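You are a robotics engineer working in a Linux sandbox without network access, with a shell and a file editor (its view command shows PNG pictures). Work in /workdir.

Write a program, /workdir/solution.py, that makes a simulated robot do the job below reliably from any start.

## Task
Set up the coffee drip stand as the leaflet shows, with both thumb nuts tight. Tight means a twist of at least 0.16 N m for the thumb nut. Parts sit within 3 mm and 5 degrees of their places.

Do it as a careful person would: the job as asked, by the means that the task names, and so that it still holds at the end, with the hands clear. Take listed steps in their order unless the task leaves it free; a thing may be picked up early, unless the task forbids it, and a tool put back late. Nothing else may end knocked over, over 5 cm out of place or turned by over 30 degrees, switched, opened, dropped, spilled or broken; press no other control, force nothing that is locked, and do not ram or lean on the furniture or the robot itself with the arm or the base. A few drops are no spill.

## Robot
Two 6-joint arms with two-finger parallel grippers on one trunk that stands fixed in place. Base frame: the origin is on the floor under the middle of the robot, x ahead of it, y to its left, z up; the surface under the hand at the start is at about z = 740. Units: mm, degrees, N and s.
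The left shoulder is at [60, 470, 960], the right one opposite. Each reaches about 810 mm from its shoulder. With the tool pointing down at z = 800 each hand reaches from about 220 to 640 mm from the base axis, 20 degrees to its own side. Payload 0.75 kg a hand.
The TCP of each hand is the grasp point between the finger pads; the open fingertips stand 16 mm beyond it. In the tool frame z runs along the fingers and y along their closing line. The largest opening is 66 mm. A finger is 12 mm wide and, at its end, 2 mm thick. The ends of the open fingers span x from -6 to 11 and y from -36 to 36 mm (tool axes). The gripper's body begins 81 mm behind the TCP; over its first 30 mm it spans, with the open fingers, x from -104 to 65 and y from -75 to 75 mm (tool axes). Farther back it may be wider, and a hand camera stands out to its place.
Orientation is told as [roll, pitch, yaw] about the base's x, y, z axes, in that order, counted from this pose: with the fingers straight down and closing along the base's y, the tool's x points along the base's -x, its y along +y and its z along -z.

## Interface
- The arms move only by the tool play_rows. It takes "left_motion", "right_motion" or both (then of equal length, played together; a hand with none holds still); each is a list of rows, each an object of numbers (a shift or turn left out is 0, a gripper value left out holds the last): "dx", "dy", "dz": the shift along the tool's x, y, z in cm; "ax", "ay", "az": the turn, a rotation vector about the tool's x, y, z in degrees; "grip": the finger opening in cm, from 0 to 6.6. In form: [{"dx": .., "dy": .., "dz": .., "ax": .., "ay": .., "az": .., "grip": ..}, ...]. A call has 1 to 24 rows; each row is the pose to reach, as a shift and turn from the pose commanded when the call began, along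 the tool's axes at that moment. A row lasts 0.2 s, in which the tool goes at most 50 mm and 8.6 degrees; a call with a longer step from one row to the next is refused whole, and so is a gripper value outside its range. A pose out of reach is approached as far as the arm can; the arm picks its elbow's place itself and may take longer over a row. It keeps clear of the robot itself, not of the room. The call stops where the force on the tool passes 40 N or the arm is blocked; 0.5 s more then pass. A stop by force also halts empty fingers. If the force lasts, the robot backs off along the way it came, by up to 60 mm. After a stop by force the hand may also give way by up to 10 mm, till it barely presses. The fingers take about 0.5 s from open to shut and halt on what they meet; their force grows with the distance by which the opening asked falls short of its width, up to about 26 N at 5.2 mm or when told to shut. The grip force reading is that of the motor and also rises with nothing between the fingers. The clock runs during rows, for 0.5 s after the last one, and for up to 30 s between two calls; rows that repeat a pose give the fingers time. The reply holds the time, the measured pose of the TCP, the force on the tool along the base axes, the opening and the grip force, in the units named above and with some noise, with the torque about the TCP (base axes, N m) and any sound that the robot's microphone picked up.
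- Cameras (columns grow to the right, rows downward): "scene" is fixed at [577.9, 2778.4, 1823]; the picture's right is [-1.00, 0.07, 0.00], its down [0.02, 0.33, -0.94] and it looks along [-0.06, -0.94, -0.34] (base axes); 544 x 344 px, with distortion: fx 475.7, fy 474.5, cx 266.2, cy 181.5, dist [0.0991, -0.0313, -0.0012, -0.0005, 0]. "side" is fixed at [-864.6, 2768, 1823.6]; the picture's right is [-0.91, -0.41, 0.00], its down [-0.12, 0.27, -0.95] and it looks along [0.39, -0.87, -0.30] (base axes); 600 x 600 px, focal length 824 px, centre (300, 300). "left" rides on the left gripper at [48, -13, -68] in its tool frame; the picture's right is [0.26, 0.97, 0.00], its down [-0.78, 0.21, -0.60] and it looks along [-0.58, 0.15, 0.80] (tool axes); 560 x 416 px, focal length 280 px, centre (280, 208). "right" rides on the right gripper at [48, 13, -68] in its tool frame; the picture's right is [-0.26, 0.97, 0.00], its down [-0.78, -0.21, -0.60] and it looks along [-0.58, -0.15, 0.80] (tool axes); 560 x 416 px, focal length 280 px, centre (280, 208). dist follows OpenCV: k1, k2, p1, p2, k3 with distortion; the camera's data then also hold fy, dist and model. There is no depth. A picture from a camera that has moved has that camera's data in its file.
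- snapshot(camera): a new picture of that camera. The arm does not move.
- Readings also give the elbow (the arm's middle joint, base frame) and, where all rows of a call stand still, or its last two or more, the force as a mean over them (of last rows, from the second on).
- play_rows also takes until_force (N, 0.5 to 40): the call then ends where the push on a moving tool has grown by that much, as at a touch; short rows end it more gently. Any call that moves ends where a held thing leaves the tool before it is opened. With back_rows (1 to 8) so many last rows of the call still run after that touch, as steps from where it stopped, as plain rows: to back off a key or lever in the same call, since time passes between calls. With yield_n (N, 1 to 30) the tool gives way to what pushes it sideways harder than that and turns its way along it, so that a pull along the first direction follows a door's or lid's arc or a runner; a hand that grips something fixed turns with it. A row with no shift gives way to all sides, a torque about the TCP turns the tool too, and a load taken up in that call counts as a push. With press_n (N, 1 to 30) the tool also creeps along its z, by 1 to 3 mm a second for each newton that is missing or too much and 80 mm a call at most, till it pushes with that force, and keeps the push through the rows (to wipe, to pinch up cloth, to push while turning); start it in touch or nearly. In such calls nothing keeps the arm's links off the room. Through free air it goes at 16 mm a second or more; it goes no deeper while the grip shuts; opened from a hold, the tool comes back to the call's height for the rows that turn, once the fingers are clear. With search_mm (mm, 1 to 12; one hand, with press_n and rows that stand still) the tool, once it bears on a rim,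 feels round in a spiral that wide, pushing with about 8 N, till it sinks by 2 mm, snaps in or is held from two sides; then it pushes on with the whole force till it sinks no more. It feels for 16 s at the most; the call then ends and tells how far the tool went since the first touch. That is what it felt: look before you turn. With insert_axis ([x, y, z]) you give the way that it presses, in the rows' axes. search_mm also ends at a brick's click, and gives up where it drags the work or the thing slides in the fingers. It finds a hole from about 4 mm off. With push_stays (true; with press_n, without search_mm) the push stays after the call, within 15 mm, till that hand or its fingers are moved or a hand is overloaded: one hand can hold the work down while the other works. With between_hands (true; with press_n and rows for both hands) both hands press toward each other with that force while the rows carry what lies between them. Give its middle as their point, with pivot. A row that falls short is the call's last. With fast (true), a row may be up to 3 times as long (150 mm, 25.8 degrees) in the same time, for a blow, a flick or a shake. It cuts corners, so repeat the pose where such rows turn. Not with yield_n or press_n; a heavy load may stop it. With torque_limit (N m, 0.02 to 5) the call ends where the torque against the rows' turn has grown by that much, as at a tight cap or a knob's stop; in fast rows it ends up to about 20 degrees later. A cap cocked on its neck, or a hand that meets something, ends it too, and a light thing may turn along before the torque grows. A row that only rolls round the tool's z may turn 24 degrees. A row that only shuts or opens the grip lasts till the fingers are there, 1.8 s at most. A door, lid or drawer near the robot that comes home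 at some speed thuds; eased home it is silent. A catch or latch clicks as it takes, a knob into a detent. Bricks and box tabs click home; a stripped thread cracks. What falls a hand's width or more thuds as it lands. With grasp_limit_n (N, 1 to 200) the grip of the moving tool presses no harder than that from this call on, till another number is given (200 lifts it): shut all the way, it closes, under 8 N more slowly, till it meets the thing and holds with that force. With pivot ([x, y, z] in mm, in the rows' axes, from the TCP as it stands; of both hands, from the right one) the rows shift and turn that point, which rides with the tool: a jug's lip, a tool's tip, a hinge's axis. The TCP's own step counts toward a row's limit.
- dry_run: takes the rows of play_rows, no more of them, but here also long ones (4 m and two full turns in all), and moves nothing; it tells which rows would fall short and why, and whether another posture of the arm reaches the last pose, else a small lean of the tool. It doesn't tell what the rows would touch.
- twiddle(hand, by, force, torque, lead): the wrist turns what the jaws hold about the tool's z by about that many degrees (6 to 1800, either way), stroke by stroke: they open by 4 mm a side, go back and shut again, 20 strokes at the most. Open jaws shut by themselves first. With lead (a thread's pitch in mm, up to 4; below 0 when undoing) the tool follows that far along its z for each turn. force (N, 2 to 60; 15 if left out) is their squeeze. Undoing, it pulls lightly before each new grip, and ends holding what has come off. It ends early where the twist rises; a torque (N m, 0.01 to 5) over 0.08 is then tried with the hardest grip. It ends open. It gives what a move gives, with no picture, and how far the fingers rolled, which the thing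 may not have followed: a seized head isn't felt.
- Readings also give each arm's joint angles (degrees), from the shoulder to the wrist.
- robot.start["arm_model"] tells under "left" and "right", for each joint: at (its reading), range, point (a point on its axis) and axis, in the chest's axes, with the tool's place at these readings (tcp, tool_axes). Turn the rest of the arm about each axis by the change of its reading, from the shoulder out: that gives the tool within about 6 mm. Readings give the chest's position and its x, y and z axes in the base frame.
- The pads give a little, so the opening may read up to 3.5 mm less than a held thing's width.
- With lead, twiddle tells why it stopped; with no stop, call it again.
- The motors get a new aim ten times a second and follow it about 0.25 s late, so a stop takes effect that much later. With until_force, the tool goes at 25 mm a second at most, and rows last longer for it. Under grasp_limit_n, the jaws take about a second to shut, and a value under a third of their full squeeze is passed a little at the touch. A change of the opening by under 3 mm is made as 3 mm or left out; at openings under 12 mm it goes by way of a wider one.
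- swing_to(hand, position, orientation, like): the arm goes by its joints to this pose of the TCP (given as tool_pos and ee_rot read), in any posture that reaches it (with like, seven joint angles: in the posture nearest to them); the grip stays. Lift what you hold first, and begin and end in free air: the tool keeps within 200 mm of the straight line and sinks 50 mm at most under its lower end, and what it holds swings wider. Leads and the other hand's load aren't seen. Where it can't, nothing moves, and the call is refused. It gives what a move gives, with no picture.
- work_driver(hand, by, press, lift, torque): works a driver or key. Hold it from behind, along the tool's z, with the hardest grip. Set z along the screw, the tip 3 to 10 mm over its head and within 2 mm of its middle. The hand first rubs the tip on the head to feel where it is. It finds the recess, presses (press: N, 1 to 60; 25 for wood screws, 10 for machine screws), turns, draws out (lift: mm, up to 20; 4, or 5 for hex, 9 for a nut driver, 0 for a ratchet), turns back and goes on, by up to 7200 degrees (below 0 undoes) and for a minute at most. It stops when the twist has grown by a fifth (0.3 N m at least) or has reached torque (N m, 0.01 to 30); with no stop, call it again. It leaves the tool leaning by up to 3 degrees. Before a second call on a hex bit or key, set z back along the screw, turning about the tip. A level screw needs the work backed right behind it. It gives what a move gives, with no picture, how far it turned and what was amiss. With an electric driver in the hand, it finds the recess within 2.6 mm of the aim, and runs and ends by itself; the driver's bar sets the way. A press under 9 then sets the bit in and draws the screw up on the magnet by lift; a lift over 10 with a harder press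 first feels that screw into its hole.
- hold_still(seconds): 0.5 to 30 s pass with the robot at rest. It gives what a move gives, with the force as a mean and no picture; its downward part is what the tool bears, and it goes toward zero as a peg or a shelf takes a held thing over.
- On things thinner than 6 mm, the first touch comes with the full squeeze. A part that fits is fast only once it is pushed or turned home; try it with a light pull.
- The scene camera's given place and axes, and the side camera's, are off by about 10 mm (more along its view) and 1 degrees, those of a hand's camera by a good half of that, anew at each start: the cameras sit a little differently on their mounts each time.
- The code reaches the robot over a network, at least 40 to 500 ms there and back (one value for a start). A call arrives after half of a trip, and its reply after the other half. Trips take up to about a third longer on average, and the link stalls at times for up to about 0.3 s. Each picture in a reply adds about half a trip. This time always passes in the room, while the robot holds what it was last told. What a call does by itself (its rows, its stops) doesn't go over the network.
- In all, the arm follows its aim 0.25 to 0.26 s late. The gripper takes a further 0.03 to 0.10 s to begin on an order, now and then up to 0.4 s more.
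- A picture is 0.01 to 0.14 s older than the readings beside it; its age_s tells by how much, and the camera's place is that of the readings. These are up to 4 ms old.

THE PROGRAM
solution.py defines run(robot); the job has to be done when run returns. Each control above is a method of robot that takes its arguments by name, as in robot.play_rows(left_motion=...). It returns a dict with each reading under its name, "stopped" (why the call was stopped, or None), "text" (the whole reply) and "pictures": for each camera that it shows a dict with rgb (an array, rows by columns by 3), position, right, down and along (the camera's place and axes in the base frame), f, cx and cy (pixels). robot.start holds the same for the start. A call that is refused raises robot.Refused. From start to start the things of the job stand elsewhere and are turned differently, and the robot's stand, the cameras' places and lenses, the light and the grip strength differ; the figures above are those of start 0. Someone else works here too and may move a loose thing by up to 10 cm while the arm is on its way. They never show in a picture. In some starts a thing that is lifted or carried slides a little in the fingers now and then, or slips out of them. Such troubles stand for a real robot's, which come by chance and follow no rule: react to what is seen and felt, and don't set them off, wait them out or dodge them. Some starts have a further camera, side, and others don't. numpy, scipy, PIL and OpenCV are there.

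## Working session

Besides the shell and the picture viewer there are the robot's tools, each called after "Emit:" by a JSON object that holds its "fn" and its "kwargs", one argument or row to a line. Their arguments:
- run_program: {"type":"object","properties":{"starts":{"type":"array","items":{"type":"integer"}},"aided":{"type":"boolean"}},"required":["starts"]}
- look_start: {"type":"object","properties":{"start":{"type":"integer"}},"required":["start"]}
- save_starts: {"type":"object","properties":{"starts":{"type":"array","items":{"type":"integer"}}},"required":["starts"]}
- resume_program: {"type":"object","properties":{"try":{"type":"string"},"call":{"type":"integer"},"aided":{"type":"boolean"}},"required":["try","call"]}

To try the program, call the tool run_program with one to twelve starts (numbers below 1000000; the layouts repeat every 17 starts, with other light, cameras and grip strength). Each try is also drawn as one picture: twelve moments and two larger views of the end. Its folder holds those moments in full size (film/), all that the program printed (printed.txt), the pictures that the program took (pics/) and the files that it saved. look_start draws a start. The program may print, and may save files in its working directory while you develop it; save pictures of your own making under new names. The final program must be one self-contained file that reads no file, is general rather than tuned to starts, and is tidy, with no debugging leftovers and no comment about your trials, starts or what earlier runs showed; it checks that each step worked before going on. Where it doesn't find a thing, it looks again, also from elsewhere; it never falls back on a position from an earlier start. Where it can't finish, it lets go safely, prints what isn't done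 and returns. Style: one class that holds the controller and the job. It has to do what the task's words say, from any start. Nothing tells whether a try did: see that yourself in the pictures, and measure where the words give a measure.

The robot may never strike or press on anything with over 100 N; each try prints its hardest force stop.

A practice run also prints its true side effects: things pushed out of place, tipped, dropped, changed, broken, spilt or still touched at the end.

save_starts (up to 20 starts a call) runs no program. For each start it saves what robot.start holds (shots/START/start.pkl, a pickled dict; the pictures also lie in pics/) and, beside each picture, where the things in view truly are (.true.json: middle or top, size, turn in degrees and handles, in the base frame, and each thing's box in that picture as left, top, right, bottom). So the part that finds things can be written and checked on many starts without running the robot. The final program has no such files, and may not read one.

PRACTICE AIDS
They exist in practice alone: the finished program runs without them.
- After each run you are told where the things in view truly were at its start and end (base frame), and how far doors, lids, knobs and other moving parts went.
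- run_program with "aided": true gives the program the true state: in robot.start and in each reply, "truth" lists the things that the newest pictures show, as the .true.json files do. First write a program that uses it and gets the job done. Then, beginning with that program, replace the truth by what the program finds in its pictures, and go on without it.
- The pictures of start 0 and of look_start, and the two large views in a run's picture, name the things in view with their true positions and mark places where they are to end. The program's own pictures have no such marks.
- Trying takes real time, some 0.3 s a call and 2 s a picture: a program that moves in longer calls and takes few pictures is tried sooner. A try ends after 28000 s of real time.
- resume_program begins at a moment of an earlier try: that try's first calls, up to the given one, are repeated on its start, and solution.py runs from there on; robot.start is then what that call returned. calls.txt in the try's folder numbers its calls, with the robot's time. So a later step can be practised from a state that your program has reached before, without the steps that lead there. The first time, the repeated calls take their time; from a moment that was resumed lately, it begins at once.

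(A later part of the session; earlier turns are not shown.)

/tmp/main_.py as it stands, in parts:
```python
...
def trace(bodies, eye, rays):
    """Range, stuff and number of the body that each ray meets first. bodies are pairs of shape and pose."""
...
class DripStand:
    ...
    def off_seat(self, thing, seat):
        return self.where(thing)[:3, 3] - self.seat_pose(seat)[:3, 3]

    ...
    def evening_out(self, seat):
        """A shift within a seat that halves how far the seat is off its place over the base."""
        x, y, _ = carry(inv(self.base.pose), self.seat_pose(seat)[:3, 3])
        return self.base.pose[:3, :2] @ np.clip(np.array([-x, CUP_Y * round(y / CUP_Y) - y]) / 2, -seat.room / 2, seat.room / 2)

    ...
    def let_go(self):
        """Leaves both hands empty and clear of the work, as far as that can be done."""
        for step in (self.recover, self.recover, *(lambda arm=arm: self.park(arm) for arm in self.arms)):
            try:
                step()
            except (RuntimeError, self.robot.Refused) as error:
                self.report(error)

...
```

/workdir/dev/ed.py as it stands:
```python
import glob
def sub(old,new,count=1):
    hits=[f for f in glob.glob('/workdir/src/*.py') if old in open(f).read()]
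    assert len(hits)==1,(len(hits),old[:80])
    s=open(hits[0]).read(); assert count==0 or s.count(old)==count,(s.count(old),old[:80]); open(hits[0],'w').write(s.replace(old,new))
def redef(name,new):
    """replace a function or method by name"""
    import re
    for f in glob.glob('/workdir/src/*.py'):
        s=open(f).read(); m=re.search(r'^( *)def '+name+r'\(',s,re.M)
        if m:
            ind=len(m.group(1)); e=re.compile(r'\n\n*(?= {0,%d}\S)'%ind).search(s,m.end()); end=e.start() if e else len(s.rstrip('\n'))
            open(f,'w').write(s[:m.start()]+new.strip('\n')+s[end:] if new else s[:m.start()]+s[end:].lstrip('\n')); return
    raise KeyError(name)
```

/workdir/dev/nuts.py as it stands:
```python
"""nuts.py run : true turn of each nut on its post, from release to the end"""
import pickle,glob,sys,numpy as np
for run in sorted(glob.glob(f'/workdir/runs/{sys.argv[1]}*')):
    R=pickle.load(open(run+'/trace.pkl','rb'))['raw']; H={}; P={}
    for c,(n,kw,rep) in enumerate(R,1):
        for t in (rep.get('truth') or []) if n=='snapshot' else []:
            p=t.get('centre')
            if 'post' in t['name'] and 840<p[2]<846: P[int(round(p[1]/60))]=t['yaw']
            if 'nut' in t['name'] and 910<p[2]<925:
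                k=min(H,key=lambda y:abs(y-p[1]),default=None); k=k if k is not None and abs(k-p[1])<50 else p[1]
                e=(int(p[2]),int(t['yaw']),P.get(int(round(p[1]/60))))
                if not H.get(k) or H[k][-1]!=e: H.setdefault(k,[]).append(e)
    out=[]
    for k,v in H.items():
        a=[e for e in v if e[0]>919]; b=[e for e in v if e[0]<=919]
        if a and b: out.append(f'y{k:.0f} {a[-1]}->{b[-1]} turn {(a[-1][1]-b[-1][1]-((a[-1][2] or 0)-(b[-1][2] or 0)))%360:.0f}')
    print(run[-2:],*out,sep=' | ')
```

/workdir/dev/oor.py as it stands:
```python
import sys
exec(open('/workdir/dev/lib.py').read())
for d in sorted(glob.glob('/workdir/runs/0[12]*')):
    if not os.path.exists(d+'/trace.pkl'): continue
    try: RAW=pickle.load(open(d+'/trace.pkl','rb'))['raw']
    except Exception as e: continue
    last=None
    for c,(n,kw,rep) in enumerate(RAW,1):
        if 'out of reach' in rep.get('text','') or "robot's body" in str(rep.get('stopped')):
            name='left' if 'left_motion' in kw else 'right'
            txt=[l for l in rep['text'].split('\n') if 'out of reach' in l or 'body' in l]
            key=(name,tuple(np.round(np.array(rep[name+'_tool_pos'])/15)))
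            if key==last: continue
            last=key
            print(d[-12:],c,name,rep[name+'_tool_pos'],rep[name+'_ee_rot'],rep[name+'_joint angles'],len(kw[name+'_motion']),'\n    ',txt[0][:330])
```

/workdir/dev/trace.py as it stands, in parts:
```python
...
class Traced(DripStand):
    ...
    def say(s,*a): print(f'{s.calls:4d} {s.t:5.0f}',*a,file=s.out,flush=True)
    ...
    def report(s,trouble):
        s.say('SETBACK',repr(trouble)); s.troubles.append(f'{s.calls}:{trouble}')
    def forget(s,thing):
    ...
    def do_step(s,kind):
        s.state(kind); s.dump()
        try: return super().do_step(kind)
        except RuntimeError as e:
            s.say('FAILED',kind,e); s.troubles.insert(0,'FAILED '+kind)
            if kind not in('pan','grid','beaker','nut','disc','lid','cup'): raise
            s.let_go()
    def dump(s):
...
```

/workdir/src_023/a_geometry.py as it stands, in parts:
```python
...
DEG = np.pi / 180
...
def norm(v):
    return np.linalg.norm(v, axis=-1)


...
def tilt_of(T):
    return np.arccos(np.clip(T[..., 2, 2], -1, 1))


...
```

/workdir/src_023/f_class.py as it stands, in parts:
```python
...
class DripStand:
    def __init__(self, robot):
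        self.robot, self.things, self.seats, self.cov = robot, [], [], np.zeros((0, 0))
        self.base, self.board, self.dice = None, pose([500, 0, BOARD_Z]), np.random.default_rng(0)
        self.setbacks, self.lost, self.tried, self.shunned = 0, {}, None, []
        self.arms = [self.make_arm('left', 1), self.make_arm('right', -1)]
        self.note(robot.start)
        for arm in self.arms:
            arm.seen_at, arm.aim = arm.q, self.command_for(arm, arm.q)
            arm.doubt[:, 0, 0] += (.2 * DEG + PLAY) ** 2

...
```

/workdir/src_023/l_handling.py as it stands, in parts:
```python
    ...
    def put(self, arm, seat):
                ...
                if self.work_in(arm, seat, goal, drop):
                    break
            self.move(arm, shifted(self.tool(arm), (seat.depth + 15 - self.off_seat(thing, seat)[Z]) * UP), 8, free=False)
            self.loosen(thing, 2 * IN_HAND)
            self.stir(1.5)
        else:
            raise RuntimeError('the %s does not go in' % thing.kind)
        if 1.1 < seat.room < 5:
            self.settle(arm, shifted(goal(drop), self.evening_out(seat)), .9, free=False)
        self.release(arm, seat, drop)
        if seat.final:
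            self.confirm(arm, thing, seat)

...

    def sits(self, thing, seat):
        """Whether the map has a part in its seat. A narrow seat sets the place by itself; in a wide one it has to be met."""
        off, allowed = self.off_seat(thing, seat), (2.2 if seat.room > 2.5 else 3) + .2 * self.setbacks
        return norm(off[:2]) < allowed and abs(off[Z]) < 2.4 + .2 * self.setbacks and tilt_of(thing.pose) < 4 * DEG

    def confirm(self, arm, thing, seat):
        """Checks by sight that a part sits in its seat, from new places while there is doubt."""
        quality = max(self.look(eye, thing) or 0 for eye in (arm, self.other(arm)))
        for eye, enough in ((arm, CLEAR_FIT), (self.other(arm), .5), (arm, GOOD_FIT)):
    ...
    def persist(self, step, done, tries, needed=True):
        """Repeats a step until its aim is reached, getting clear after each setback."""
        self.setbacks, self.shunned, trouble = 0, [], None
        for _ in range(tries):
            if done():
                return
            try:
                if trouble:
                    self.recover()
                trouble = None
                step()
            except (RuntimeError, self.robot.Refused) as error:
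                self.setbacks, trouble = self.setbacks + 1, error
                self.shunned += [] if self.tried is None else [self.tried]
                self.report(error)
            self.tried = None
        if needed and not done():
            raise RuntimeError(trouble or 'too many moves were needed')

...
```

```bash
cd /workdir; cat dev/seated.py; python3 dev/seated.py 023 beaker; python3 dev/seated.py 023; python3 dev/nuts.py 023; python3 dev/oor.py 023 | tail
```

```text
"""seated.py run : true offsets of the seated parts from the posts' frame, at their last sighting"""
import pickle,glob,sys,numpy as np
Zs={'drip pan':775,'drip grid':788,'coffee beaker':821,'stand post':843,'stand bridge':902,'thumb nut':915,'filter cup':921,'press disc':930,'filter lid':957,'coffee brush':917}
Ys={'coffee beaker':52,'stand post':130,'thumb nut':130,'filter cup':52,'press disc':52,'filter lid':52}
for run in sorted(glob.glob(f'/workdir/runs/{sys.argv[1]}*')):
    R=pickle.load(open(run+'/trace.pkl','rb'))['raw']; H={}
    b=pickle.load(open(run+'/before_pan.pkl','rb'))['board'][:2,3]
    for c,(n,kw,rep) in enumerate(R,1):
        for t in (rep.get('truth') or []) if n=='snapshot' else []:
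            p=np.array(t.get('centre',[0,0,0])); nm=t['name']
            if nm in Zs and abs(p[2]-Zs[nm])<3 and abs(p[0]-b[0])<20 and abs(p[1]-b[1])<150:
                k=(nm,np.sign(p[1]-b[1]) if nm in Ys else 0); H.setdefault(k,[])
                if not H[k] or (H[k][-1][1]!=p).any(): H[k].append((c,p))
    if ('stand post',1) not in H or ('stand post',-1) not in H: continue
    A,B=H['stand post',1][-1][1][:2],H['stand post',-1][-1][1][:2]; o=(A+B)/2; ey=(A-B)/np.linalg.norm(A-B); M=np.array([[ey[1],-ey[0]],ey])
    print(run[-3:],o,*[f"{k[0].split()[1][:4]}{'+-'[int(k[1]<0)] if k[1] else ''}({x:.0f},{y:.0f})" for k,v in H.items() if k[0] not in('stand post','thumb nut') for x,y in [M@(v[-1][1][:2]-o)-[0,k[1]*Ys.get(k[0],0)]]])
    if len(sys.argv)>2:
        for k,v in H.items():
            if sys.argv[2] in k[0]: print('   ',k,*[f'{c}:{p[:2]}' for c,p in v])
102 [460.   15.5] pan(1,-0) grid(1,-0) beak-(1,-0) beak+(0,-0) brid(-1,0) cup+(0,0) cup-(0,-0) disc+(0,2) disc-(1,-0) lid+(0,0) lid-(0,-0) brus(-1,-0)
    ('coffee beaker', np.float64(-1.0)) 218:[461. -37.] 708:[461. -38.] 817:[461. -37.]
    ('coffee beaker', np.float64(1.0)) 248:[460.  66.] 848:[460.  67.]
103 [560.  15.] pan(0,-1) grid(0,0) beak-(0,0) beak+(0,0) brid(0,1) cup+(-1,1) cup-(-1,0) disc-(-2,0) disc+(0,1) lid+(-1,1) lid-(-1,0) brus(0,0)
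    ('coffee beaker', np.float64(-1.0)) 239:[560. -37.]
    ('coffee beaker', np.float64(1.0)) 270:[560.  67.]
104 [560. -35.] pan(1,1) grid(1,1) beak-(0,0) beak+(2,0) brid(1,0) cup+(2,0) cup-(1,-1) disc+(1,-1) disc-(1,0) lid+(1,0) lid-(1,-1) brus(1,-1)
    ('coffee beaker', np.float64(-1.0)) 217:[560. -87.]
    ('coffee beaker', np.float64(1.0)) 255:[559.  17.] 401:[561.  17.] 617:[561.  18.] 746:[562.  17.]
106 [510. -85.] pan(1,1) grid(1,1) beak-(2,-1) beak+(0,1) brid(1,1) cup+(0,1) cup-(1,1) disc+(-1,0) disc-(1,1) lid+(-1,1) lid-(0,0) brus(1,1)
    ('coffee beaker', np.float64(-1.0)) 286:[ 512. -138.]
    ('coffee beaker', np.float64(1.0)) 330:[509. -32.] 818:[510. -32.]
107 [510. -35.] pan(0,1) grid(0,1) beak-(0,2) beak+(-1,1) brid(0,0) cup+(-1,-1) cup-(1,0) disc+(0,-1) disc-(0,0) lid+(-1,-1) lid-(1,1) brus(-1,-1)
    ('coffee beaker', np.float64(-1.0)) 356:[510. -85.]
    ('coffee beaker', np.float64(1.0)) 477:[509.  18.]
108 [610. -35.] pan(1,1) grid(1,1) beak-(1,0) beak+(2,-1) brid(1,1) cup+(1,2) cup-(2,2) disc-(3,2)
    ('coffee beaker', np.float64(-1.0)) 239:[609. -86.] 318:[611. -87.]
    ('coffee beaker', np.float64(1.0)) 287:[612.  16.]
111 [509.  -34.5] pan(0,0) grid(-0,-0) beak-(2,-1) beak+(0,-1) brid(0,0) cup+(0,0) cup-(-0,-0) disc+(-1,-0) disc-(-0,-0) lid+(0,0) lid-(1,-1) brus(0,0)
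    ('coffee beaker', np.float64(-1.0)) 196:[512. -88.] 755:[511. -87.]
    ('coffee beaker', np.float64(1.0)) 225:[511.  16.] 755:[509.  17.]
112 [510. -35.] pan(0,1) grid(1,0) beak-(1,0) beak+(1,0) brid(1,0) cup+(2,1) cup-(2,1) disc+(2,1) disc-(1,0) lid+(1,0) lid-(1,1) brus(0,0)
    ('coffee beaker', np.float64(-1.0)) 191:[511. -87.]
    ('coffee beaker', np.float64(1.0)) 248:[511.  17.]
113 [ 510. -134.] pan(0,-1) grid(1,0) beak+(2,-2) beak-(1,0) brid(0,-1) cup+(0,-2) cup-(1,0) disc+(0,-2) disc-(1,0) lid+(1,-1) lid-(1,-1) brus(0,-1)
    ('coffee beaker', np.float64(1.0)) 268:[511. -84.] 314:[512. -84.]
    ('coffee beaker', np.float64(-1.0)) 307:[ 510. -189.] 353:[ 511. -187.] 836:[ 511. -186.]
114 [560.  15.] pan(0,0) grid(1,0) beak-(1,0) beak+(0,1) brid(0,1) cup-(0,1) cup+(1,0) disc+(1,1) disc-(0,0) lid-(0,1) lid+(1,1) brus(-1,0)
    ('coffee beaker', np.float64(-1.0)) 181:[561. -37.]
    ('coffee beaker', np.float64(1.0)) 213:[560.  68.]
117 [510. -35.] pan(1,0) grid(1,1) beak-(3,0) beak+(0,1) brid(0,1) cup+(0,1) cup-(1,1) disc+(0,1) disc-(1,1) lid+(0,1) lid-(1,1) brus(0,1)
    ('coffee beaker', np.float64(-1.0)) 161:[512. -87.] 580:[513. -87.]
    ('coffee beaker', np.float64(1.0)) 192:[510.  18.]
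118 [561.  15.] pan(1,-1) grid(0,-1) beak-(-1,-1) beak+(0,0) brid(0,0) cup+(1,0) cup-(0,0) disc-(0,0) disc+(1,-1) lid-(0,0) lid+(1,0) brus(0,0)
    ('coffee beaker', np.float64(-1.0)) 200:[559. -37.] 349:[558. -37.] 448:[559. -38.] 460:[560. -38.]
    ('coffee beaker', np.float64(1.0)) 234:[560.  68.] 448:[562.  68.] 460:[561.  67.]
102 [460.   15.5] pan(1,-0) grid(1,-0) beak-(1,-0) beak+(0,-0) brid(-1,0) cup+(0,0) cup-(0,-0) disc+(0,2) disc-(1,-0) lid+(0,0) lid-(0,-0) brus(-1,-0)
103 [560.  15.] pan(0,-1) grid(0,0) beak-(0,0) beak+(0,0) brid(0,1) cup+(-1,1) cup-(-1,0) disc-(-2,0) disc+(0,1) lid+(-1,1) lid-(-1,0) brus(0,0)
104 [560. -35.] pan(1,1) grid(1,1) beak-(0,0) beak+(2,0) brid(1,0) cup+(2,0) cup-(1,-1) disc+(1,-1) disc-(1,0) lid+(1,0) lid-(1,-1) brus(1,-1)
106 [510. -85.] pan(1,1) grid(1,1) beak-(2,-1) beak+(0,1) brid(1,1) cup+(0,1) cup-(1,1) disc+(-1,0) disc-(1,1) lid+(-1,1) lid-(0,0) brus(1,1)
107 [510. -35.] pan(0,1) grid(0,1) beak-(0,2) beak+(-1,1) brid(0,0) cup+(-1,-1) cup-(1,0) disc+(0,-1) disc-(0,0) lid+(-1,-1) lid-(1,1) brus(-1,-1)
108 [610. -35.] pan(1,1) grid(1,1) beak-(1,0) beak+(2,-1) brid(1,1) cup+(1,2) cup-(2,2) disc-(3,2)
111 [509.  -34.5] pan(0,0) grid(-0,-0) beak-(2,-1) beak+(0,-1) brid(0,0) cup+(0,0) cup-(-0,-0) disc+(-1,-0) disc-(-0,-0) lid+(0,0) lid-(1,-1) brus(0,0)
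112 [510. -35.] pan(0,1) grid(1,0) beak-(1,0) beak+(1,0) brid(1,0) cup+(2,1) cup-(2,1) disc+(2,1) disc-(1,0) lid+(1,0) lid-(1,1) brus(0,0)
113 [ 510. -134.] pan(0,-1) grid(1,0) beak+(2,-2) beak-(1,0) brid(0,-1) cup+(0,-2) cup-(1,0) disc+(0,-2) disc-(1,0) lid+(1,-1) lid-(1,-1) brus(0,-1)
114 [560.  15.] pan(0,0) grid(1,0) beak-(1,0) beak+(0,1) brid(0,1) cup-(0,1) cup+(1,0) disc+(1,1) disc-(0,0) lid-(0,1) lid+(1,1) brus(-1,0)
117 [510. -35.] pan(1,0) grid(1,1) beak-(3,0) beak+(0,1) brid(0,1) cup+(0,1) cup-(1,1) disc+(0,1) disc-(1,1) lid+(0,1) lid-(1,1) brus(0,1)
118 [561.  15.] pan(1,-1) grid(0,-1) beak-(-1,-1) beak+(0,0) brid(0,0) cup+(1,0) cup-(0,0) disc-(0,0) disc+(1,-1) lid-(0,0) lid+(1,0) brus(0,0)
02 | y-115 (922, 55, -90.0)->(915, -65, -92.0) turn 118 | y145 (922, -40, -90.0)->(915, -157, -92.0) turn 115
03 | y145 (922, -43, 0.0)->(915, -165, -3.0) turn 119 | y-115 (922, 110, 0.0)->(915, -12, -3.0) turn 119
04 | y-165 (922, 135, -180.0)->(915, -11, 179.0) turn 145 | y94 (922, 95, 0.0)->(915, -27, -3.0) turn 119
06 | y-215 (922, -28, 180.0)->(915, -145, 177.0) turn 114 | y45 (922, -42, 0.0)->(915, 162, -3.0) turn 153
07 | y95 (922, 78, -90.0)->(915, -36, -92.0) turn 112 | y-164 (922, 58, 0.0)->(915, -58, -2.0) turn 114
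08
11 | y95 (922, -45, 90.0)->(915, -160, 89.0) turn 114 | y-165 (922, 174, 0.0)->(915, 56, -1.0) turn 117
12 | y95 (922, -23, 0.0)->(915, -146, -2.0) turn 121 | y-165 (922, -48, 90.0)->(915, -170, 88.0) turn 120
13 | y-5 (922, -149, -90.0)->(915, 90, -92.0) turn 119 | y-265 (922, -130, 0.0)->(915, 112, -3.0) turn 115
14 | y-115 (922, -178, 0.0)->(915, 62, -2.0) turn 118 | y145 (922, 149, -90.0)->(915, -15, -92.0) turn 162
17 | y-165 (922, 44, 91.0)->(915, -72, 88.0) turn 113 | y94 (922, -115, 0.0)->(915, 126, -3.0) turn 116
18 | y-115 (922, 95, -90.0)->(915, -104, -93.0) turn 196 | y144 (922, -60, 0.0)->(915, 164, -2.0) turn 134
/021_start89 431 left [296.0, 307.4, 798.4] [-19.5, 21.8, 177.2] [54.2, 14.6, 0.0, 136.4, -46.3, 41.9, -86.3] 6 
     left hand out of reach, approached as far as the arm can: row 2 (row 2: the arm would meet the robot's body; short by 3.0 mm and 0.0 degrees)
/021_start89 451 left [344.8, 104.1, 801.7] [3.1, 68.5, -145.3] [74.8, 52.8, 0.0, 84.2, -63.9, 84.8, -40.0] 5 
     left hand out of reach, approached as far as the arm can: row 2 (row 2: the arm would meet the robot's body; short by 9.0 mm and 0.0 degrees)
/021_start89 455 left [350.1, 92.5, 803.2] [3.1, 68.9, -148.8] [74.9, 53.0, 0.0, 83.7, -66.5, 83.2, -41.2] 4 
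     left hand out of reach, approached as far as the arm can: row 1 (row 1: the arm would meet the robot's body; short by 7.0 mm and 2.0 degrees)
/021_start89 466 left [371.9, 117.1, 780.3] [-5.1, 70.0, -152.7] [71.3, 56.7, 0.0, 82.4, -66.6, 83.8, -41.7] 7 
     left hand out of reach, approached as far as the arm can: row 7 (row 7: the arm would meet the robot's body; short by 7.0 mm and 1.0 degrees)
/021_start89 467 left [369.1, 108.3, 787.7] [-2.1, 70.1, -150.8] [72.1, 55.9, 0.0, 82.0, -66.9, 83.9, -41.7] 1 
     stopped in row 1 (left hand): the arm was blocked (hand on the robot's body); the commanded pose is now the measured one
```

```bash
cd /workdir; for r in 117 111 106 113; do echo == $r; awk '/STATE beaker/,/STATE post/' runs/023_start$r/log.txt | awk '/PUT beaker/,/end off/' | cut -c1-200 | grep -v vantage; done | head -150
```

```text
== 117
 144   286 PUT beaker left [508.9 -84.5 784.1] 
 146   287   look l base:0.33 *beak:0.81 | hand beaker [ 0.4 -0.9 -0.8 -0.   0.7 -0.2] | off [-42.1 264.9 -23.8] tilt 1.7 sd 0.66
 148   294   settle 1 [-0.  -0.7 -0.5]
 150   295   look l base:0.71 grid:0.84 *beak:0.56 | hand beaker [ 0.5 -1.  -0.8  0.   0.5 -0.2] | off [-0.2 -0.6 17.4] tilt 0.4 sd 0.54
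 153   304   look r base:0.77 grid:0.79 *beak:0.48 | hand beaker [ 0.5 -1.  -0.9 -0.   0.5 -0.2] | off [ 0.2 -0.4 18.7] tilt 0.6 sd 0.33
 154   307   settle 1 [0.1 0.3 0.8]
 155   308   rub 0 [ 1.3 -0.3  3.4 -0.2 -0.3 -0. ] F [-5.7, 9.2, -1.4] | off [ 1.7 -0.5  1. ] tilt 0.4 sd 0.33
 157   311   settle 2 [ 0.6 -0.2  0.5]
 158   313   grip 61 -> 61.3 f0.2 moved [ 0.2 -0.1  0.5]
 161   316   look l base:0.75 grid:0.79 ?beak:0.61 
 163   318   look r base:0.74 grid:0.77 ?beak:0.71 
 163   318   end off [ 0.9 -1.  -0.8] tilt 0.1
 174   342 PUT beaker left [508.4  19.6 784.2] 
 176   343   look l *beak:0.77 | hand beaker [-0.4 -0.5  0.2  0.  -0.1 -0.3] | off [-39.  251.6 -20.9] tilt 0.8 sd 0.63
 179   352   settle 1 [0.6 0.4 1.4]
 181   354   look l base:0.95 grid:0.68 *beak:0.66 | hand beaker [-0.1 -0.6  0.2  0.1 -0.1 -0.3] | off [ 1.  -0.1 19.3] tilt 0.2 sd 0.41
 184   362   look r base:0.83 grid:0.82 *beak:0.61 | hand beaker [ 0.  -0.6 -0.   0.1  0.  -0.3] | off [ 1.3 -0.7 21.2] tilt 0.4 sd 0.30
 186   366   settle 2 [0.4 0.1 0.2]
 187   368   rub 0 [ 0.7 -0.1  1.4 -0.2 -0.3 -0. ] F [0.6, -1.2, -1.1] | off [ 1.  -0.3 -1.1] tilt 0.3 sd 0.30
 188   369   settle 1 [-0.1  0.   0.7]
 189   370   grip 62 -> 61.6 f0.0 moved [ 0.  -1.2  0.2]
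 192   374   look l base:0.73 grid:0.67 ?beak:0.54 
 194   376   look r base:0.83 grid:0.83 ?beak:0.67 
 194   376   end off [-0.8 -0.5 -0.9] tilt 0.4
== 111
 178   353 PUT beaker left [512.5 -82.4 784. ] 
 180   354   look l *beak:0.76 | hand beaker [-0.1  0.2  0.  -0.1 -0.5  0.1] | off [ 52.  260.8 -25.1] tilt 0.6 sd 0.89
 182   362   settle 1 [-0.3  0.4  2.2]
 184   363   look l base:0.69 grid:0.75 *beak:0.53 | hand beaker [ 0.4  0.1 -1.  -0.1  0.4  0.1] | off [-1.4  0.5 19.7] tilt 1.0 sd 0.56
 187   372   look r base:0.47 grid:0.76 *beak:0.50 | hand beaker [ 0.2  0.1 -0.8 -0.1  0.4  0.1] | off [ 0.2 -0.  21.3] tilt 0.8 sd 0.35
 190   376   settle 3 [-0.6  0.5 -2.2]
 191   378   rub 0 [ 0.7 -0.6  2.2 -0.3 -0.5  0. ] F [-1.7, 2.9, -0.7] | off [ 1.1 -0.9 -0.3] tilt 0.5 sd 0.35
 192   379   settle 1 [ 0.2 -0.3  1.7]
 193   380   grip 62 -> 61.4 f0.2 moved [0.1 0.4 1.3]
 196   384   look l base:0.65 grid:0.87 ?beak:0.62 
 198   385   look r base:0.53 grid:0.73 ?beak:0.59 
 198   385   end off [ 1.  -0.  -0.6] tilt 0.5
 209   407 PUT beaker left [511.1  21.8 784. ] 
 211   408   look l *beak:0.71 | hand beaker [ 0.4 -0.3 -0.1  0.3  0.1  0.1] | off [-47.5 249.8 -19. ] tilt 0.4 sd 0.70
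 214   417   settle 1 [-0.9  0.2 -2.3]
 216   418   look l base:0.91 grid:0.74 *beak:0.69 | hand beaker [ 1.1 -0.2 -0.4  0.2  0.3  0.1] | off [-1.   0.1 15.7] tilt 0.4 sd 0.41
 219   427   look r base:0.86 grid:0.75 *beak:0.64 | hand beaker [ 1.3 -0.4 -0.9  0.5  0.2  0. ] | off [-0.2  0.2 18.2] tilt 0.3 sd 0.29
 220   429   settle 1 [ 0.9 -0.1 -1.3]
 221   431   rub 0 [ 0.3 -0.2  2.1 -0.2 -0.2  0.1] F [1.8, -1.0, -0.4] | off [ 0.5 -0.3 -0.4] tilt 0.2 sd 0.29
 221   431   settle 0 [ 0.1 -0.4 -0.4]
 222   432   grip 62 -> 61.7 f0.1 moved [0.  0.1 0.1]
 225   435   look l base:0.88 grid:0.73 ?beak:0.55 
 227   437   look r base:0.85 grid:0.73 ?beak:0.68 
 227   437   end off [ 0.5  0.2 -0.5] tilt 0.3
== 106
 237   418 PUT beaker right [ 515.6 -141.9  783.9] 
 239   419   look r *beak:0.69 | hand beaker [-0.5  0.1 -1.2  0.4 -0.7 -0.1] | off [-34.8 266.5 -22. ] tilt 0.6 sd 0.70
 240   423 DROP beaker 14/23 [507.6 -89.8 847.7] tilt 7
 241   424   grip 65 -> 65.0 f0.0 moved [-0.5 -0.1 -0.5]
 243   426   grip 0 -> 0.0 f19.6 moved [ 0.1 -0.3 -0. ]
 243   426   end off [-8.3 51.7 63.3] tilt 6.9
 271   479 PUT beaker right [ 515.4 -142.1  784. ] 
 273   480   look r base:0.50 grid:0.79 *beak:0.74 | hand beaker [ 1.2  1.1 -1.3 -0.6  0.6  0.7] | off [-52.8  78.3  35.5] tilt 116.5 sd 0.75
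 277   494   settle 1 [ 0.1  0.3 -1.1]
 279   495   look r base:0.74 *beak:0.57 | hand beaker [ 1.1  0.9 -1.3 -0.5  0.6  0.5] | off [-0.7  0.  18.3] tilt 0.6 sd 0.97
 280   497   settle 1 [ 0.3 -0.2 -0.1]
 281   498   rub 0 [ 0.4  0.7  2.7  0.2 -0.2  0.1] F [0.9, -0.1, -0.4] | off [0.6 0.9 0.2] tilt 0.3 sd 0.98
 282   500   settle 1 [ 0.1 -0.4  0.1]
 283   501   grip 62 -> 61.4 f0.0 moved [0.  0.2 0.1]
 286   504   look r base:0.69 grid:0.63 ?beak:0.62 
 288   505   look l base:0.49 
 288   505   end off [ 0.1 -0.2 -0.4] tilt 0.2
 311   550 PUT beaker left [516.6 -38.1 784.3] 
 313   551   look l *beak:0.69 | hand beaker [ 1.5 -0.  -0.8 -0.3  1.3 -0.2] | off [-15.1 275.9 -25.3] tilt 1.8 sd 0.60
 316   559   settle 1 [-0.7  1.1 -2.7]
 318   560   look l base:0.64 *beak:0.65 grid:0.61 | hand beaker [ 0.6 -0.2 -0.6 -0.1  0.2 -0.3] | off [-1.1  0.  14.8] tilt 0.7 sd 0.37
 321   568   look r base:0.93 *beak:0.55 grid:0.75 | hand beaker [ 0.8 -0.4 -1.   0.   0.1 -0.3] | off [-1.7 -0.5 16.3] tilt 0.9 sd 0.27
 324   572   settle 3 [-0.9 -0.7  0.5]
 325   574   rub 0 [-0.2 -1.8  2.1 -0.3 -0.2 -0.3] F [5.9, -6.0, 1.7] | off [ 0.  -2.1 -0.4] tilt 0.3 sd 0.27
 326   575   settle 1 [ 0.2 -0.4  0.4]
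 327   577   grip 62 -> 61.7 f0.0 moved [-0.8 -0.3 -0.4]
 330   580   look l base:0.57 ?beak:0.53 grid:0.59 
 332   582   look r base:0.93 ?beak:0.54 grid:0.78 
 336   591   look l base:0.71 ?beak:0.59 grid:0.61 
 336   591   end off [-1.7  0.1 -0.8] tilt 0.1
== 113
 242   410 PUT beaker left [505.6 -86.2 784.1] 
 244   412   look l *beak:0.54 | hand beaker [ 1.4 -1.3 -1.   1.1  0.7 -0.7] | off [-48.2 244.6 -22.8] tilt 2.8 sd 0.76
 247   421   settle 1 [-0.2  2.3  1.8]
 249   422   look l base:0.62 *beak:0.41 grid:0.66 | hand beaker [ 1.8 -1.3 -1.3  1.1  0.8 -0.6] | off [-1.8  2.7 19.8] tilt 0.5 sd 0.63
 252   430   look r base:0.84 *beak:0.47 grid:0.80 | hand beaker [ 1.8 -1.2 -1.6  0.8  0.6 -0.5] | off [-1.6  3.1 20.8] tilt 0.3 sd 0.38
 255   436   look r base:0.69 *beak:0.41 grid:0.78 | hand beaker [ 1.7 -1.1 -1.7  0.7  0.5 -0.4] | off [-1.1  3.2 21.3] tilt 0.5 sd 0.32
 259   441   settle 4 [-0.1 -0.7 -1.7]
 260   442   rub 0 [-0.4 -1.5  1.8 -0.4  0.1  0.2] F [-1.7, 1.5, -0.5] | off [-0.5 -1.9 -0.7] tilt 0.4 sd 0.33
 264   447   settle 4 [ 0.3 -1.   2.1]
 265   448   grip 61 -> 61.2 f0.0 moved [-0.3 -0.4  1.2]
 268   451   look l base:0.61 ?beak:0.63 grid:0.62 
 270   452   look r base:0.64 ?beak:0.57 grid:0.80 
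 270   452   end off [ 0.4 -1.3 -0.6] tilt 0.3
 297   494 PUT beaker right [ 504.6 -190.   784.3] 
 299   495   look r *beak:0.78 | hand beaker [ 0.2 -0.6 -0.2  0.1  0.3 -0.2] | off [-177.8  369.6  -27.5] tilt 1.9 sd 2.66
 301   502 DROP beaker 23/24 [ 502.2 -194.6  814. ] tilt 1
 302   503   grip 65 -> 65.4 f0.0 moved [0.1 0.1 0.2]
 304   505   grip 0 -> 56.1 f33.4 moved [0.2 0.1 0.4]
 304   505   end off [-1.9 -4.4 30.3] tilt 0.4
 305   506 PUT beaker right [369.6  51.9 748. ] STAGED
 307   508   look r base:0.79 *beak:0.19 | hand beaker [ 0.2 -0.6 -0.2  0.1  0.3 -0.2] | off [ 134.6 -246.2   65.6] tilt 0.5 sd 2.75
 312   517   settle 4 [ 2.9  3.8 11. ]
 314   518   look r *beak:0.23 | hand beaker [ 0.2 -0.6 -0.2  0.1  0.3 -0.2] | off [ 3.7  5.1 26.8] tilt 1.4 sd 2.84
 318   527   look l base:0.56 *beak:0.09 | hand beaker [ 0.2 -0.6 -0.2  0.1  0.3 -0.2] | off [ 2.7  4.5 26.4] tilt 1.6 sd 1.24
 322   534   settle 4 [2.  3.  4.9]
 323   537   rub 0 [ 1.5 -1.4 -6.4 -0.2 -0.3  0. ] F [5.9, 5.1, 8.5] | off [ 1.8 -1.6 -8.9] tilt 0.4 sd 1.24
 324   538   grip 60 -> 60.3 f0.0 moved [-2.7 -2.8 -8.8]
 325   540   end off [-1.3 -5.6 -0.6] tilt 0.1
 336   562 PUT beaker right [ 504.2 -189.9  784.3] 
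 338   563   look r base:0.39 *beak:0.56 | hand beaker [-1.8  0.8  0.6 -0.4 -1.1  0. ] | off [-141.4  245.6  -25.8] tilt 0.5 sd 0.78
 341   573   settle 1 [-3.4 -0.9 -2.5]
 343   574   look r base:0.80 *beak:0.71 grid:0.73 | hand beaker [-1.7  0.9  0.5 -0.5 -1.   0. ] | off [-2.6  0.2 15.3] tilt 0.5 sd 0.44
 347   583   look l base:0.76 *beak:0.66 grid:0.77 | hand beaker [-1.5  0.7  0.1 -0.3 -0.9  0. ] | off [-1.9  1.2 17.8] tilt 0.5 sd 0.31
 348   585   settle 1 [ 0.2 -0.1 -1.1]
 349   586   rub 0 [ 0.6 -0.1  2.1  0.2  0.1  0. ] F [0.4, -0.3, 1.9] | off [ 0.5  0.1 -0.4] tilt 0.2 sd 0.31
 349   586   settle 0 [ 0.6  0.1 -0.4]
 350   587   grip 61 -> 60.9 f0.0 moved [0.1 0.  0.1]
 353   590   look r base:0.91 ?beak:0.76 grid:0.75 
 355   592   look l base:0.75 ?beak:0.60 grid:0.77 
 355   592   end off [ 0.6  0.2 -0.3] tilt 0.1
```

```bash
cd /workdir; export OMP_NUM_THREADS=1 OPENBLAS_NUM_THREADS=1; python3 - <<'E'
exec(open('dev/ed.py').read())
redef('sits','''
    def sits(self, thing, seat):
        """Whether the map has a part in its seat. A narrow seat sets the place by itself; in a wide one it has to be met."""
        off, allowed, grace = self.off_seat(thing, seat), 3, .2 * self.setbacks
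        if seat.room > 2.5:
            off, allowed = off - self.evening_out(seat), 1.5 if seat.kind == self.seats[-1].kind else 2
        return norm(off[:2]) < allowed + grace and abs(off[Z]) < 2.4 + grace and tilt_of(thing.pose) < 4 * DEG
''')
sub("self.evening_out(seat)), .9, free=False)","self.evening_out(seat)), .8, free=False)")
E
cat src/a_geometry.py; sed -n 13,135p src/b_shapes.py; cat src/z_run.py; cat dev/full.py dev/drops.py build.sh
```

```text
"""Sets up the coffee drip stand with two arms, guided by the hand cameras.

The parts' shapes are matched to the edges in the pictures. One Kalman filter keeps the poses of all
parts together with the errors of both arms. Grips are planned against that map, and every step is
checked by sight and by the arm's readings. Lengths are in mm, angles in radians.
"""
from types import SimpleNamespace as Record

import cv2
import numpy as np
from scipy.optimize import linear_sum_assignment
from scipy.spatial.transform import Rotation

DEG = np.pi / 180
X, Y, Z = range(3)
UP = np.array([0., 0., 1.])


# ---------------------------------------------------------------- rigid motions

def norm(v):
    return np.linalg.norm(v, axis=-1)


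def unit(v):
    return v / (norm(v)[..., None] + 1e-12)


def ramp(value, low, high):
    return np.clip((value - low) / (high - low), 0, 1)


def turn(axis, angle):
    """Rotation matrices about a coordinate axis."""
    R = np.zeros(np.shape(angle) + (3, 3))
    i, j = (axis + 1) % 3, (axis + 2) % 3
    R[..., axis, axis] = 1
    R[..., i, i] = R[..., j, j] = np.cos(angle)
    R[..., j, i] = np.sin(angle)
    R[..., i, j] = -np.sin(angle)
    return R


def pose(p=(0, 0, 0), R=np.eye(3)):
    T = np.zeros(np.broadcast_shapes(np.shape(p)[:-1], np.shape(R)[:-2]) + (4, 4))
    T[..., :3, :3], T[..., :3, 3], T[..., 3, 3] = R, p, 1
    return T


def spin(angle):
    return pose(R=turn(Z, angle))


def inv(T):
    R = np.swapaxes(T[..., :3, :3], -1, -2)
    return pose(-(R @ T[..., :3, 3:])[..., 0], R)


def carry(T, points):
    return points @ np.swapaxes(T[..., :3, :3], -1, -2) + (T[:3, 3] if T.ndim == 2 else T[..., None, :3, 3])


def shifted(T, shift):
    return pose(T[..., :3, 3] + shift, T[..., :3, :3])


def nudge(T, twist):
    """Shifts a pose and turns it about its own origin, both along the outer axes."""
    return pose(T[:3, 3] + twist[..., :3], Rotation.from_rotvec(twist[..., 3:]).as_matrix() @ T[:3, :3])


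def delta(A, B):
    """The twist that nudges B to A."""
    return np.r_[A[:3, 3] - B[:3, 3], Rotation.from_matrix(A[:3, :3] @ B[:3, :3].T).as_rotvec()]


def lever(offset):
    """Maps a twist to the same motion told about a point that lies offset farther."""
    A = np.eye(6)
    A[:3, 3:] = np.cross(np.eye(3), offset).T
    return A


def axes_of(T):
    return np.kron(np.eye(2), T[:3, :3])


def spread(shift, angle):
    """Standard deviations of a twist, from mm and degrees."""
    return np.r_[np.ones(3) * shift, np.ones(3) * angle * DEG]


def tilt_of(T):
    return np.arccos(np.clip(T[..., 2, 2], -1, 1))


def levelled(T):
    """The pose set upright by the shortest turn."""
    return nudge(T, np.r_[0, 0, 0, unit(np.cross(T[:3, Z], UP)) * tilt_of(T)])


# ---------------------------------------------------------------- the arms

UPPER_ARM, FOREARM, HAND = np.array([59.55, 0, 300]), 300., 199.8
DOWN = np.diag([-1., 1, -1])
JOINT_LOW = np.array([-170, -100, 20.3, -150, 11.3, -165]) * DEG
JOINT_HIGH = np.array([170, 69.7, 139, 150, 124.7, 165]) * DEG


def shoulder(side):
    return np.array([60, 470 * side, 960.])


def chain(side, q):
    """Tool pose, joint axes and points on them. side is +1 for the left arm and -1 for the right."""
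    q = np.moveaxis(q, -1, 0)
    R1 = turn(Z, -side * q[0])
    R2 = R1 @ turn(Y, q[1])
    R3 = R2 @ turn(Y, q[2])
    R4 = R3 @ turn(Z, -side * q[3])
    R5 = R4 @ turn(Y, q[4])
    elbow = shoulder(side) + R2 @ UPPER_ARM
    wrist = elbow + FOREARM * R3[..., Z]
    tool = pose(wrist + HAND * R5[..., Z], R5 @ turn(Z, -side * q[5]))
    axes = [-side * R1[..., Z], R1[..., Y], R1[..., Y], -side * R3[..., Z], R4[..., Y], -side * R5[..., Z]]
    points = np.broadcast_arrays(shoulder(side), shoulder(side), elbow, wrist, wrist, wrist)
    return tool, np.stack(axes, -2), np.stack(points, -2)


def forward(side, q):
    return chain(side, q)[0]


def jacobian(side, q):
    tool, axes, points = chain(side, q)
    return np.c_[np.cross(axes, tool[:3, 3] - points), axes].T


def backward(side, T):
    """Joint angles with the elbow up. A pose out of reach gives a straight arm pointing to it."""
    x, y, z = np.moveaxis(T[..., :3, 3] - HAND * T[..., :3, Z] - shoulder(side), -1, 0)
    upper, crank = norm(UPPER_ARM), np.arctan2(UPPER_ARM[X], UPPER_ARM[Z])
    bend = np.arccos(np.clip((x * x + y * y + z * z - upper ** 2 - FOREARM ** 2) / (2 * upper * FOREARM), -1, 1))
    heading = np.arctan2(y, x)
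    lean = np.arctan2(np.hypot(x, y), z) - np.arctan2(FOREARM * np.sin(bend), upper + FOREARM * np.cos(bend)) - crank
    M = turn(Y, -lean - bend - crank) @ turn(Z, -heading) @ T[..., :3, :3]
    return np.stack([-side * heading, lean, bend + crank, -side * np.arctan2(M[..., 1, 2], M[..., 0, 2]),
                     tilt_of(M), -side * np.arctan2(M[..., 2, 1], -M[..., 2, 0])], -1)


def sagging(side, q):
    """Rough torque of the arm's own weight on each joint, N m."""
    tool, axes, points = chain(side, q)
    elbow, wrist = points[..., 2, :], points[..., 3, :]
    masses = [((shoulder(side) + elbow) / 2, .8, 2), ((elbow + wrist) / 2, .8, 3), (wrist + 90 * tool[..., :3, Z], .9, 6)]
    return sum((np.cross(at[..., None, :] - points, -.00981 * kg * UP) * axes).sum(-1) * (np.arange(6) < joints)
               for at, kg, joints in masses)


def read_tool(reply, name):
    return pose(reply[name + '_tool_pos'], Rotation.from_euler('xyz', reply[name + '_ee_rot'], True).as_matrix() @ DOWN)


def read_joints(reply, name, side):
    """The joint readings, sharpened with the finer reading of the tool's place."""
    q = np.delete(reply[name + '_joint angles'], 2) * DEG
    noise = spread(.1, .04)
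    J = jacobian(side, q) / noise[:, None]
    miss = delta(read_tool(reply, name), forward(side, q)) / noise
    return q + np.linalg.solve(J.T @ J + np.eye(6) / (.05 * DEG) ** 2, J.T @ miss)


FLANKS = np.array([{WOOD: SHADE, SLATE: SOOT}.get(stuff, stuff) for stuff in range(len(COLOURS))])


def block(x, y, low, high, stuff=SLATE, at=(0, 0)):
    return [(at[0] - x, at[0] + x, at[1] - y, at[1] + y, low, high, stuff)]


def walls(x, y, thick, low, high, stuff, at=(0, 0)):
    half = thick / 2
    return [b for s in (-1, 1) for b in block(half, y, low, high, stuff, (at[0] + s * (x - half), at[1]))
            + block(x - thick, half, low, high, stuff, (at[0], at[1] + s * (y - half)))]


def make_shape(blocks=(), lathes=(), holes=()):
    """A body made of boxes and of profiles (radius, height, stuff) turned about upright axes."""
    blocks = np.array(blocks, float).reshape(-1, 7)
    cones = np.array([(x, y, *a[:2], *b) for x, y, line in lathes for a, b in zip(line, line[1:])], float).reshape(-1, 7)
    points, tangents = [], []
    for box in blocks:
        for k in range(3):
            i, j = (k + 1) % 3, (k + 2) % 3
            count = int((box[2 * k + 1] - box[2 * k]) / 3)
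            for u in box[2 * i:2 * i + 2]:
                for v in box[2 * j:2 * j + 2]:
                    edge = np.empty((count, 3))
                    edge[:, k] = np.linspace(*box[2 * k:2 * k + 2], 2 * count + 1)[1::2]
                    edge[:, i], edge[:, j] = u, v
                    points.append(edge)
                    tangents.append(np.tile(np.eye(3)[k], (count, 1)))
    for x, y, line in lathes:
        for r, z, *_ in line:
            if r > 0:
                ring = turn(Z, np.linspace(0, 2 * np.pi, int(max(16, 2.5 * r)), endpoint=False))
                points.append([x, y, z] + r * ring[..., X])
                tangents.append(ring[..., Y])
    points = np.concatenate(points)
    low, high = points.min(0), points.max(0)
    middle = (low + high) / 2
    sway = np.array([1, 1, len(blocks) > 0]) / norm(np.cross(np.eye(3)[:, None], points - middle)).max(1)
    return Record(blocks=blocks, lathes=lathes, cones=cones, holes=holes, points=points, tangents=np.concatenate(tangents),
                  low=low, high=high, middle=middle, radius=norm(points - middle).max() + 1, sway=sway)


def turned(*line):
    return make_shape(lathes=[(0, 0, line)])


CUP_Y, POST_Y = 52.1, 130.2
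BRIDGE_HOLES = [(0, 0, 6)] + [(0, s * y, r) for s in (-1, 1) for y, r in ((CUP_Y, 20.6), (POST_Y, 3.7))]
SHAPES = dict(
    base=make_shape(block(59.2, 149.2, 0, 18, WOOD) + walls(49.5, 102.7, 3.45, 18, 23, SLATE)
                    + walls(12.9, 12.9, 4.3, 18, 41.2, SLATE, (0, -POST_Y)) + walls(12.9, 12.9, 4.3, 18, 41.2, SLATE, (0, POST_Y))),
    pan=make_shape(block(42.3, 95.5, 0, 4) + walls(44.9, 98.1, 2.6, 0, 17.6, SLATE)),
    grid=make_shape(block(40.7, 93.8, 12.8, 14.2, STEEL) + block(15.3, 2.4, 14.2, 35.6, GREY)
                    + [b for k in range(1, 8) for x in (-19, 19) for y in (-12 * k, 12 * k)
                       for b in block(14.6, 1.8, 14.2, 14.25, SLOT, (x, y))]
                    + [b for x in (-35.2, 35.2) for y in (-87.5, 87.5) for b in block(1.5, 1.5, 0, 12.8, STEEL, (x, y))],
                    [(0, y, [(28.8, 14.2), (28.8, 17, SHINY), (26.2, 17, SHINY), (26.2, 14.2, SHINY)]) for y in (-CUP_Y, CUP_Y)]),
    beaker=turned((0, 0), (23.1, 0, TEAL), (28.8, 75, TEAL), (26, 75, TEAL), (20, 4, DEEP), (0, 4, DEEP)),
    post=make_shape(block(7.6, 7.6, 0, 130), [(0, 0, [(2.9, 130), (2.9, 153.7, STEEL), (0, 153.7, STEEL)])]),
    holder=make_shape(walls(13.4, 13.4, 4.6, 0, 19.6, GREY)),
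    bridge=make_shape(block(29, 148.2, .2, 11.8, WOOD), holes=BRIDGE_HOLES,
                      lathes=[(x, y, [(r, .2), (r, 11.8, SHADE if r > 10 else SLOT)]) for x, y, r in BRIDGE_HOLES]),
    nut=turned((3.35, 0), (7.3, 0, BRASS), (7.3, 5.8, BRASS), (13.65, 5.8, BRASS), (13.65, 14.9, BRASS), (3.35, 14.9, BRASS), (3.35, 0, SLOT)),
    cup=turned((0, 0), (18.8, 0, SHINY), (18.8, 15.9, SHINY), (28, 15.9, SHINY), (28, 57.9, SHINY), (26, 57.9, STEEL),
               (26, 18.5, BORE), (0, 18.5, STEEL)),
    disc=turned((0, 0), (24, 0, STEEL), (24, 2.2, STEEL), (3, 2.2, STEEL), (3, 22.7, STEEL), (6.9, 22.7, RED),
                (6.9, 37.5, RED), (0, 37.5, RED)),
    lid=turned((0, 0), (24, 0, BLACK), (24, 6, BLACK), (29.1, 6, BLACK), (29.1, 7.4, BLACK), (22.2, 11.3, BLACK),
               (9, 11.3, BLACK), (9, 24, WOOD), (7.4, 25.7, WOOD), (0, 25.7, WOOD)),
    brush=turned((0, 0), (5, 0, BRASS), (5, 30.8, BRASS), (8.9, 30.8, BROWN), (8.9, 74.5, BROWN), (6.1, 77.9, BROWN), (0, 77.9, BROWN)),
    stand=turned((11.9, 0), (11.9, 21, GREY), (6.2, 21, GREY), (6.2, 0, GREY)))
# What some parts stand in at the start, and the shapes of both together.
HOLDERS = dict(post='holder', brush='stand')
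IN_HOLDER = {kind: make_shape([*SHAPES[kind].blocks, *SHAPES[holder].blocks], [*SHAPES[kind].lathes, *SHAPES[holder].lathes])
             for kind, holder in HOLDERS.items()}


def outline(shape, eye):
    """Points and tangents of all edges, with the silhouettes of the turned parts as seen from eye."""
    points, tangents = [shape.points], [shape.tangents]
    for x, y, r0, z0, r1, z1, _ in shape.cones:
        count = int(abs(z1 - z0) / 2)
        if count:
            radius = r0 + (r1 - r0) * (eye[Z] - z0) / (z1 - z0)
            half = np.arccos(np.clip(radius / (np.hypot(eye[X] - x, eye[Y] - y) + 1e-9), -1, 1))
            for out in turn(Z, np.arctan2(eye[Y] - y, eye[X] - x) + np.array([-half, half]))[..., X]:
                a, b = [x, y, z0] + r0 * out, [x, y, z1] + r1 * out
                points.append(np.linspace(a, b, 2 * count + 1)[1::2])
                tangents.append(np.tile(unit(b - a), (count, 1)))
    return np.concatenate(points), np.concatenate(tangents)


def cast(shape, eye, rays):
    """How far each ray goes before it meets the shape, and the stuff that it meets."""
    ranges, stuffs, tops = [], [], shape.blocks[:, 6].astype(int)
    dx, dy, dz = rays.T[:, :, None]
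    with np.errstate(all='ignore'):
        near, far = -np.inf, np.inf
        for k, d in enumerate((dx, dy, dz)):
            a, b = (shape.blocks[:, 2 * k] - eye[k]) / d, (shape.blocks[:, 2 * k + 1] - eye[k]) / d
            near, far = np.maximum(near, np.minimum(a, b)), np.minimum(far, np.maximum(a, b))
        hit = (near < far) & (near > 0)
        for x, y, r in shape.holes:
            hit &= np.hypot(eye[X] + near * dx - x, eye[Y] + near * dy - y) > r
        ranges.append(np.where(hit, near, np.inf))
        stuffs.append(np.where(near == b, tops, FLANKS[tops]))
        x, y, r0, z0, r1, z1, stuff = shape.cones.T
        flat, x, y = z0 == z1, eye[X] - x, eye[Y] - y
        slope = (r1 - r0) / np.where(flat, 1, z1 - z0)
        r = r0 + slope * (eye[Z] - z0)
        a, b = dx * dx + dy * dy - (slope * dz) ** 2, x * dx + y * dy - r * slope * dz
        root = np.sqrt(b * b - a * (x * x + y * y - r * r))
        for sign in (-1, 1):
            t = np.where(flat, (z0 - eye[Z]) / dz, (sign * root - b) / a)
            z, out = eye[Z] + t * dz, np.hypot(x + t * dx, y + t * dy)
            hit = np.where(flat, (out - r0) * (out - r1) <= 0, (z - z0) * (z - z1) <= 0) & (t > 0)
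            ranges.append(np.where(hit, t, np.inf))
            stuffs.append(np.broadcast_to(stuff.astype(int), hit.shape))
    ranges = np.concatenate(ranges, 1)
    return ranges.min(1), np.concatenate(stuffs, 1)[np.arange(len(rays)), ranges.argmin(1)]


def run(robot):
    DripStand(robot).assemble()
def run(robot):
    j=Traced(robot)
    try: j.assemble()
    except Exception: j.say(traceback.format_exc()); print('CRASH',traceback.format_exc()[-300:])
    j.state('end'); j.dump(); print(f'{j.calls} calls {j.t:.0f}s', *[t[:50] for t in j.troubles[:8]],sep='; ')
class Clumsy(Traced):
    """dev only: practises recovery by letting go of some parts on the way"""
    rate=.22
    def __init__(s,robot):
        super().__init__(robot); key=int(abs(robot.start['left_tool_pos'][0]*10+robot.start['right_tool_pos'][1]*70+robot.start['left_tool_pos'][2]*130))
        s.luck=np.random.default_rng(key); s.clumsy=s.luck.random()<SHARE; s.dropped=[]; s.say('CLUMSY',s.clumsy)
    def travel(s,arm,goal,grip=None):
        if s.clumsy and arm.load and s.seat is not None and not tilt_of(s.seat.attitude) and s.dropped.count(arm.load.kind)<1 and s.luck.random()<dict(bridge=.7,pan=.4,grid=.4).get(arm.load.kind,.16):
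            path=joint_path(arm.side,[arm.q,*s.find_way(arm,goal,arm.width)]); k=int(s.luck.integers(1,len(path)+1)); s.dropped.append(arm.load.kind)
            s.drive(arm,path[:k]); s.say('DROP',arm.load.kind,f'{k}/{len(path)}',s.where(arm.load)[:3,3],f'tilt {tilt_of(s.where(arm.load))/DEG:.0f}')
            s.set_grip(arm,min(arm.width+12,66)); s.robot.hold_still(seconds=.5); s.set_grip(arm,0)
            raise RuntimeError('practice drop of the '+arm.load.kind)
        return super().travel(arm,goal,grip)
def run(robot):
    j=Clumsy(robot)
    try: j.assemble()
    except Exception: j.say(traceback.format_exc()); print('CRASH',traceback.format_exc()[-300:])
    j.state('end'); j.dump(); print(f'{j.calls} calls {j.t:.0f}s drops {j.dropped}', *[t[:40] for t in j.troubles if 'FAIL' in t],len(j.troubles),sep='; ')
SHARE=.6
#!/bin/bash
# usage: build.sh [hook files...]
cd /workdir; cat src/[a-y]_*.py > solution.py
if [ $# -eq 0 ]; then cat src/z_run.py >> solution.py; else for f in "$@"; do cat $f >> solution.py; done; fi
python3 -c "import ast;ast.parse(open('/workdir/solution.py').read())" && wc -l solution.py
```

```bash
cd /workdir; python3 - <<'E'
exec(open('dev/ed.py').read())
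sub("except (RuntimeError, self.robot.Refused) as error:","except self.mishaps as error:",2)
sub("        self.setbacks, self.lost, self.tried, self.shunned = 0, {}, None, []\n","        self.setbacks, self.lost, self.tried, self.shunned = 0, {}, None, []\n        self.mishaps = RuntimeError, ValueError, IndexError, robot.Refused\n")
E
python3 - <<'E'
s=open('/workdir/dev/trace.py').read()
s=s.replace("""        s.say('SETBACK',repr(trouble));""","""        if not isinstance(trouble,RuntimeError): s.say('EXC',traceback.format_exc())
        s.say('SETBACK',repr(trouble));""")
s=s.replace("""            if kind not in('pan','grid','beaker','nut','disc','lid','cup'): raise
            s.let_go()""","""            raise""")
open('/workdir/dev/trace.py','w').write(s)
E
./build.sh dev/trace.py dev/full.py
```

```text
2064 solution.py
```

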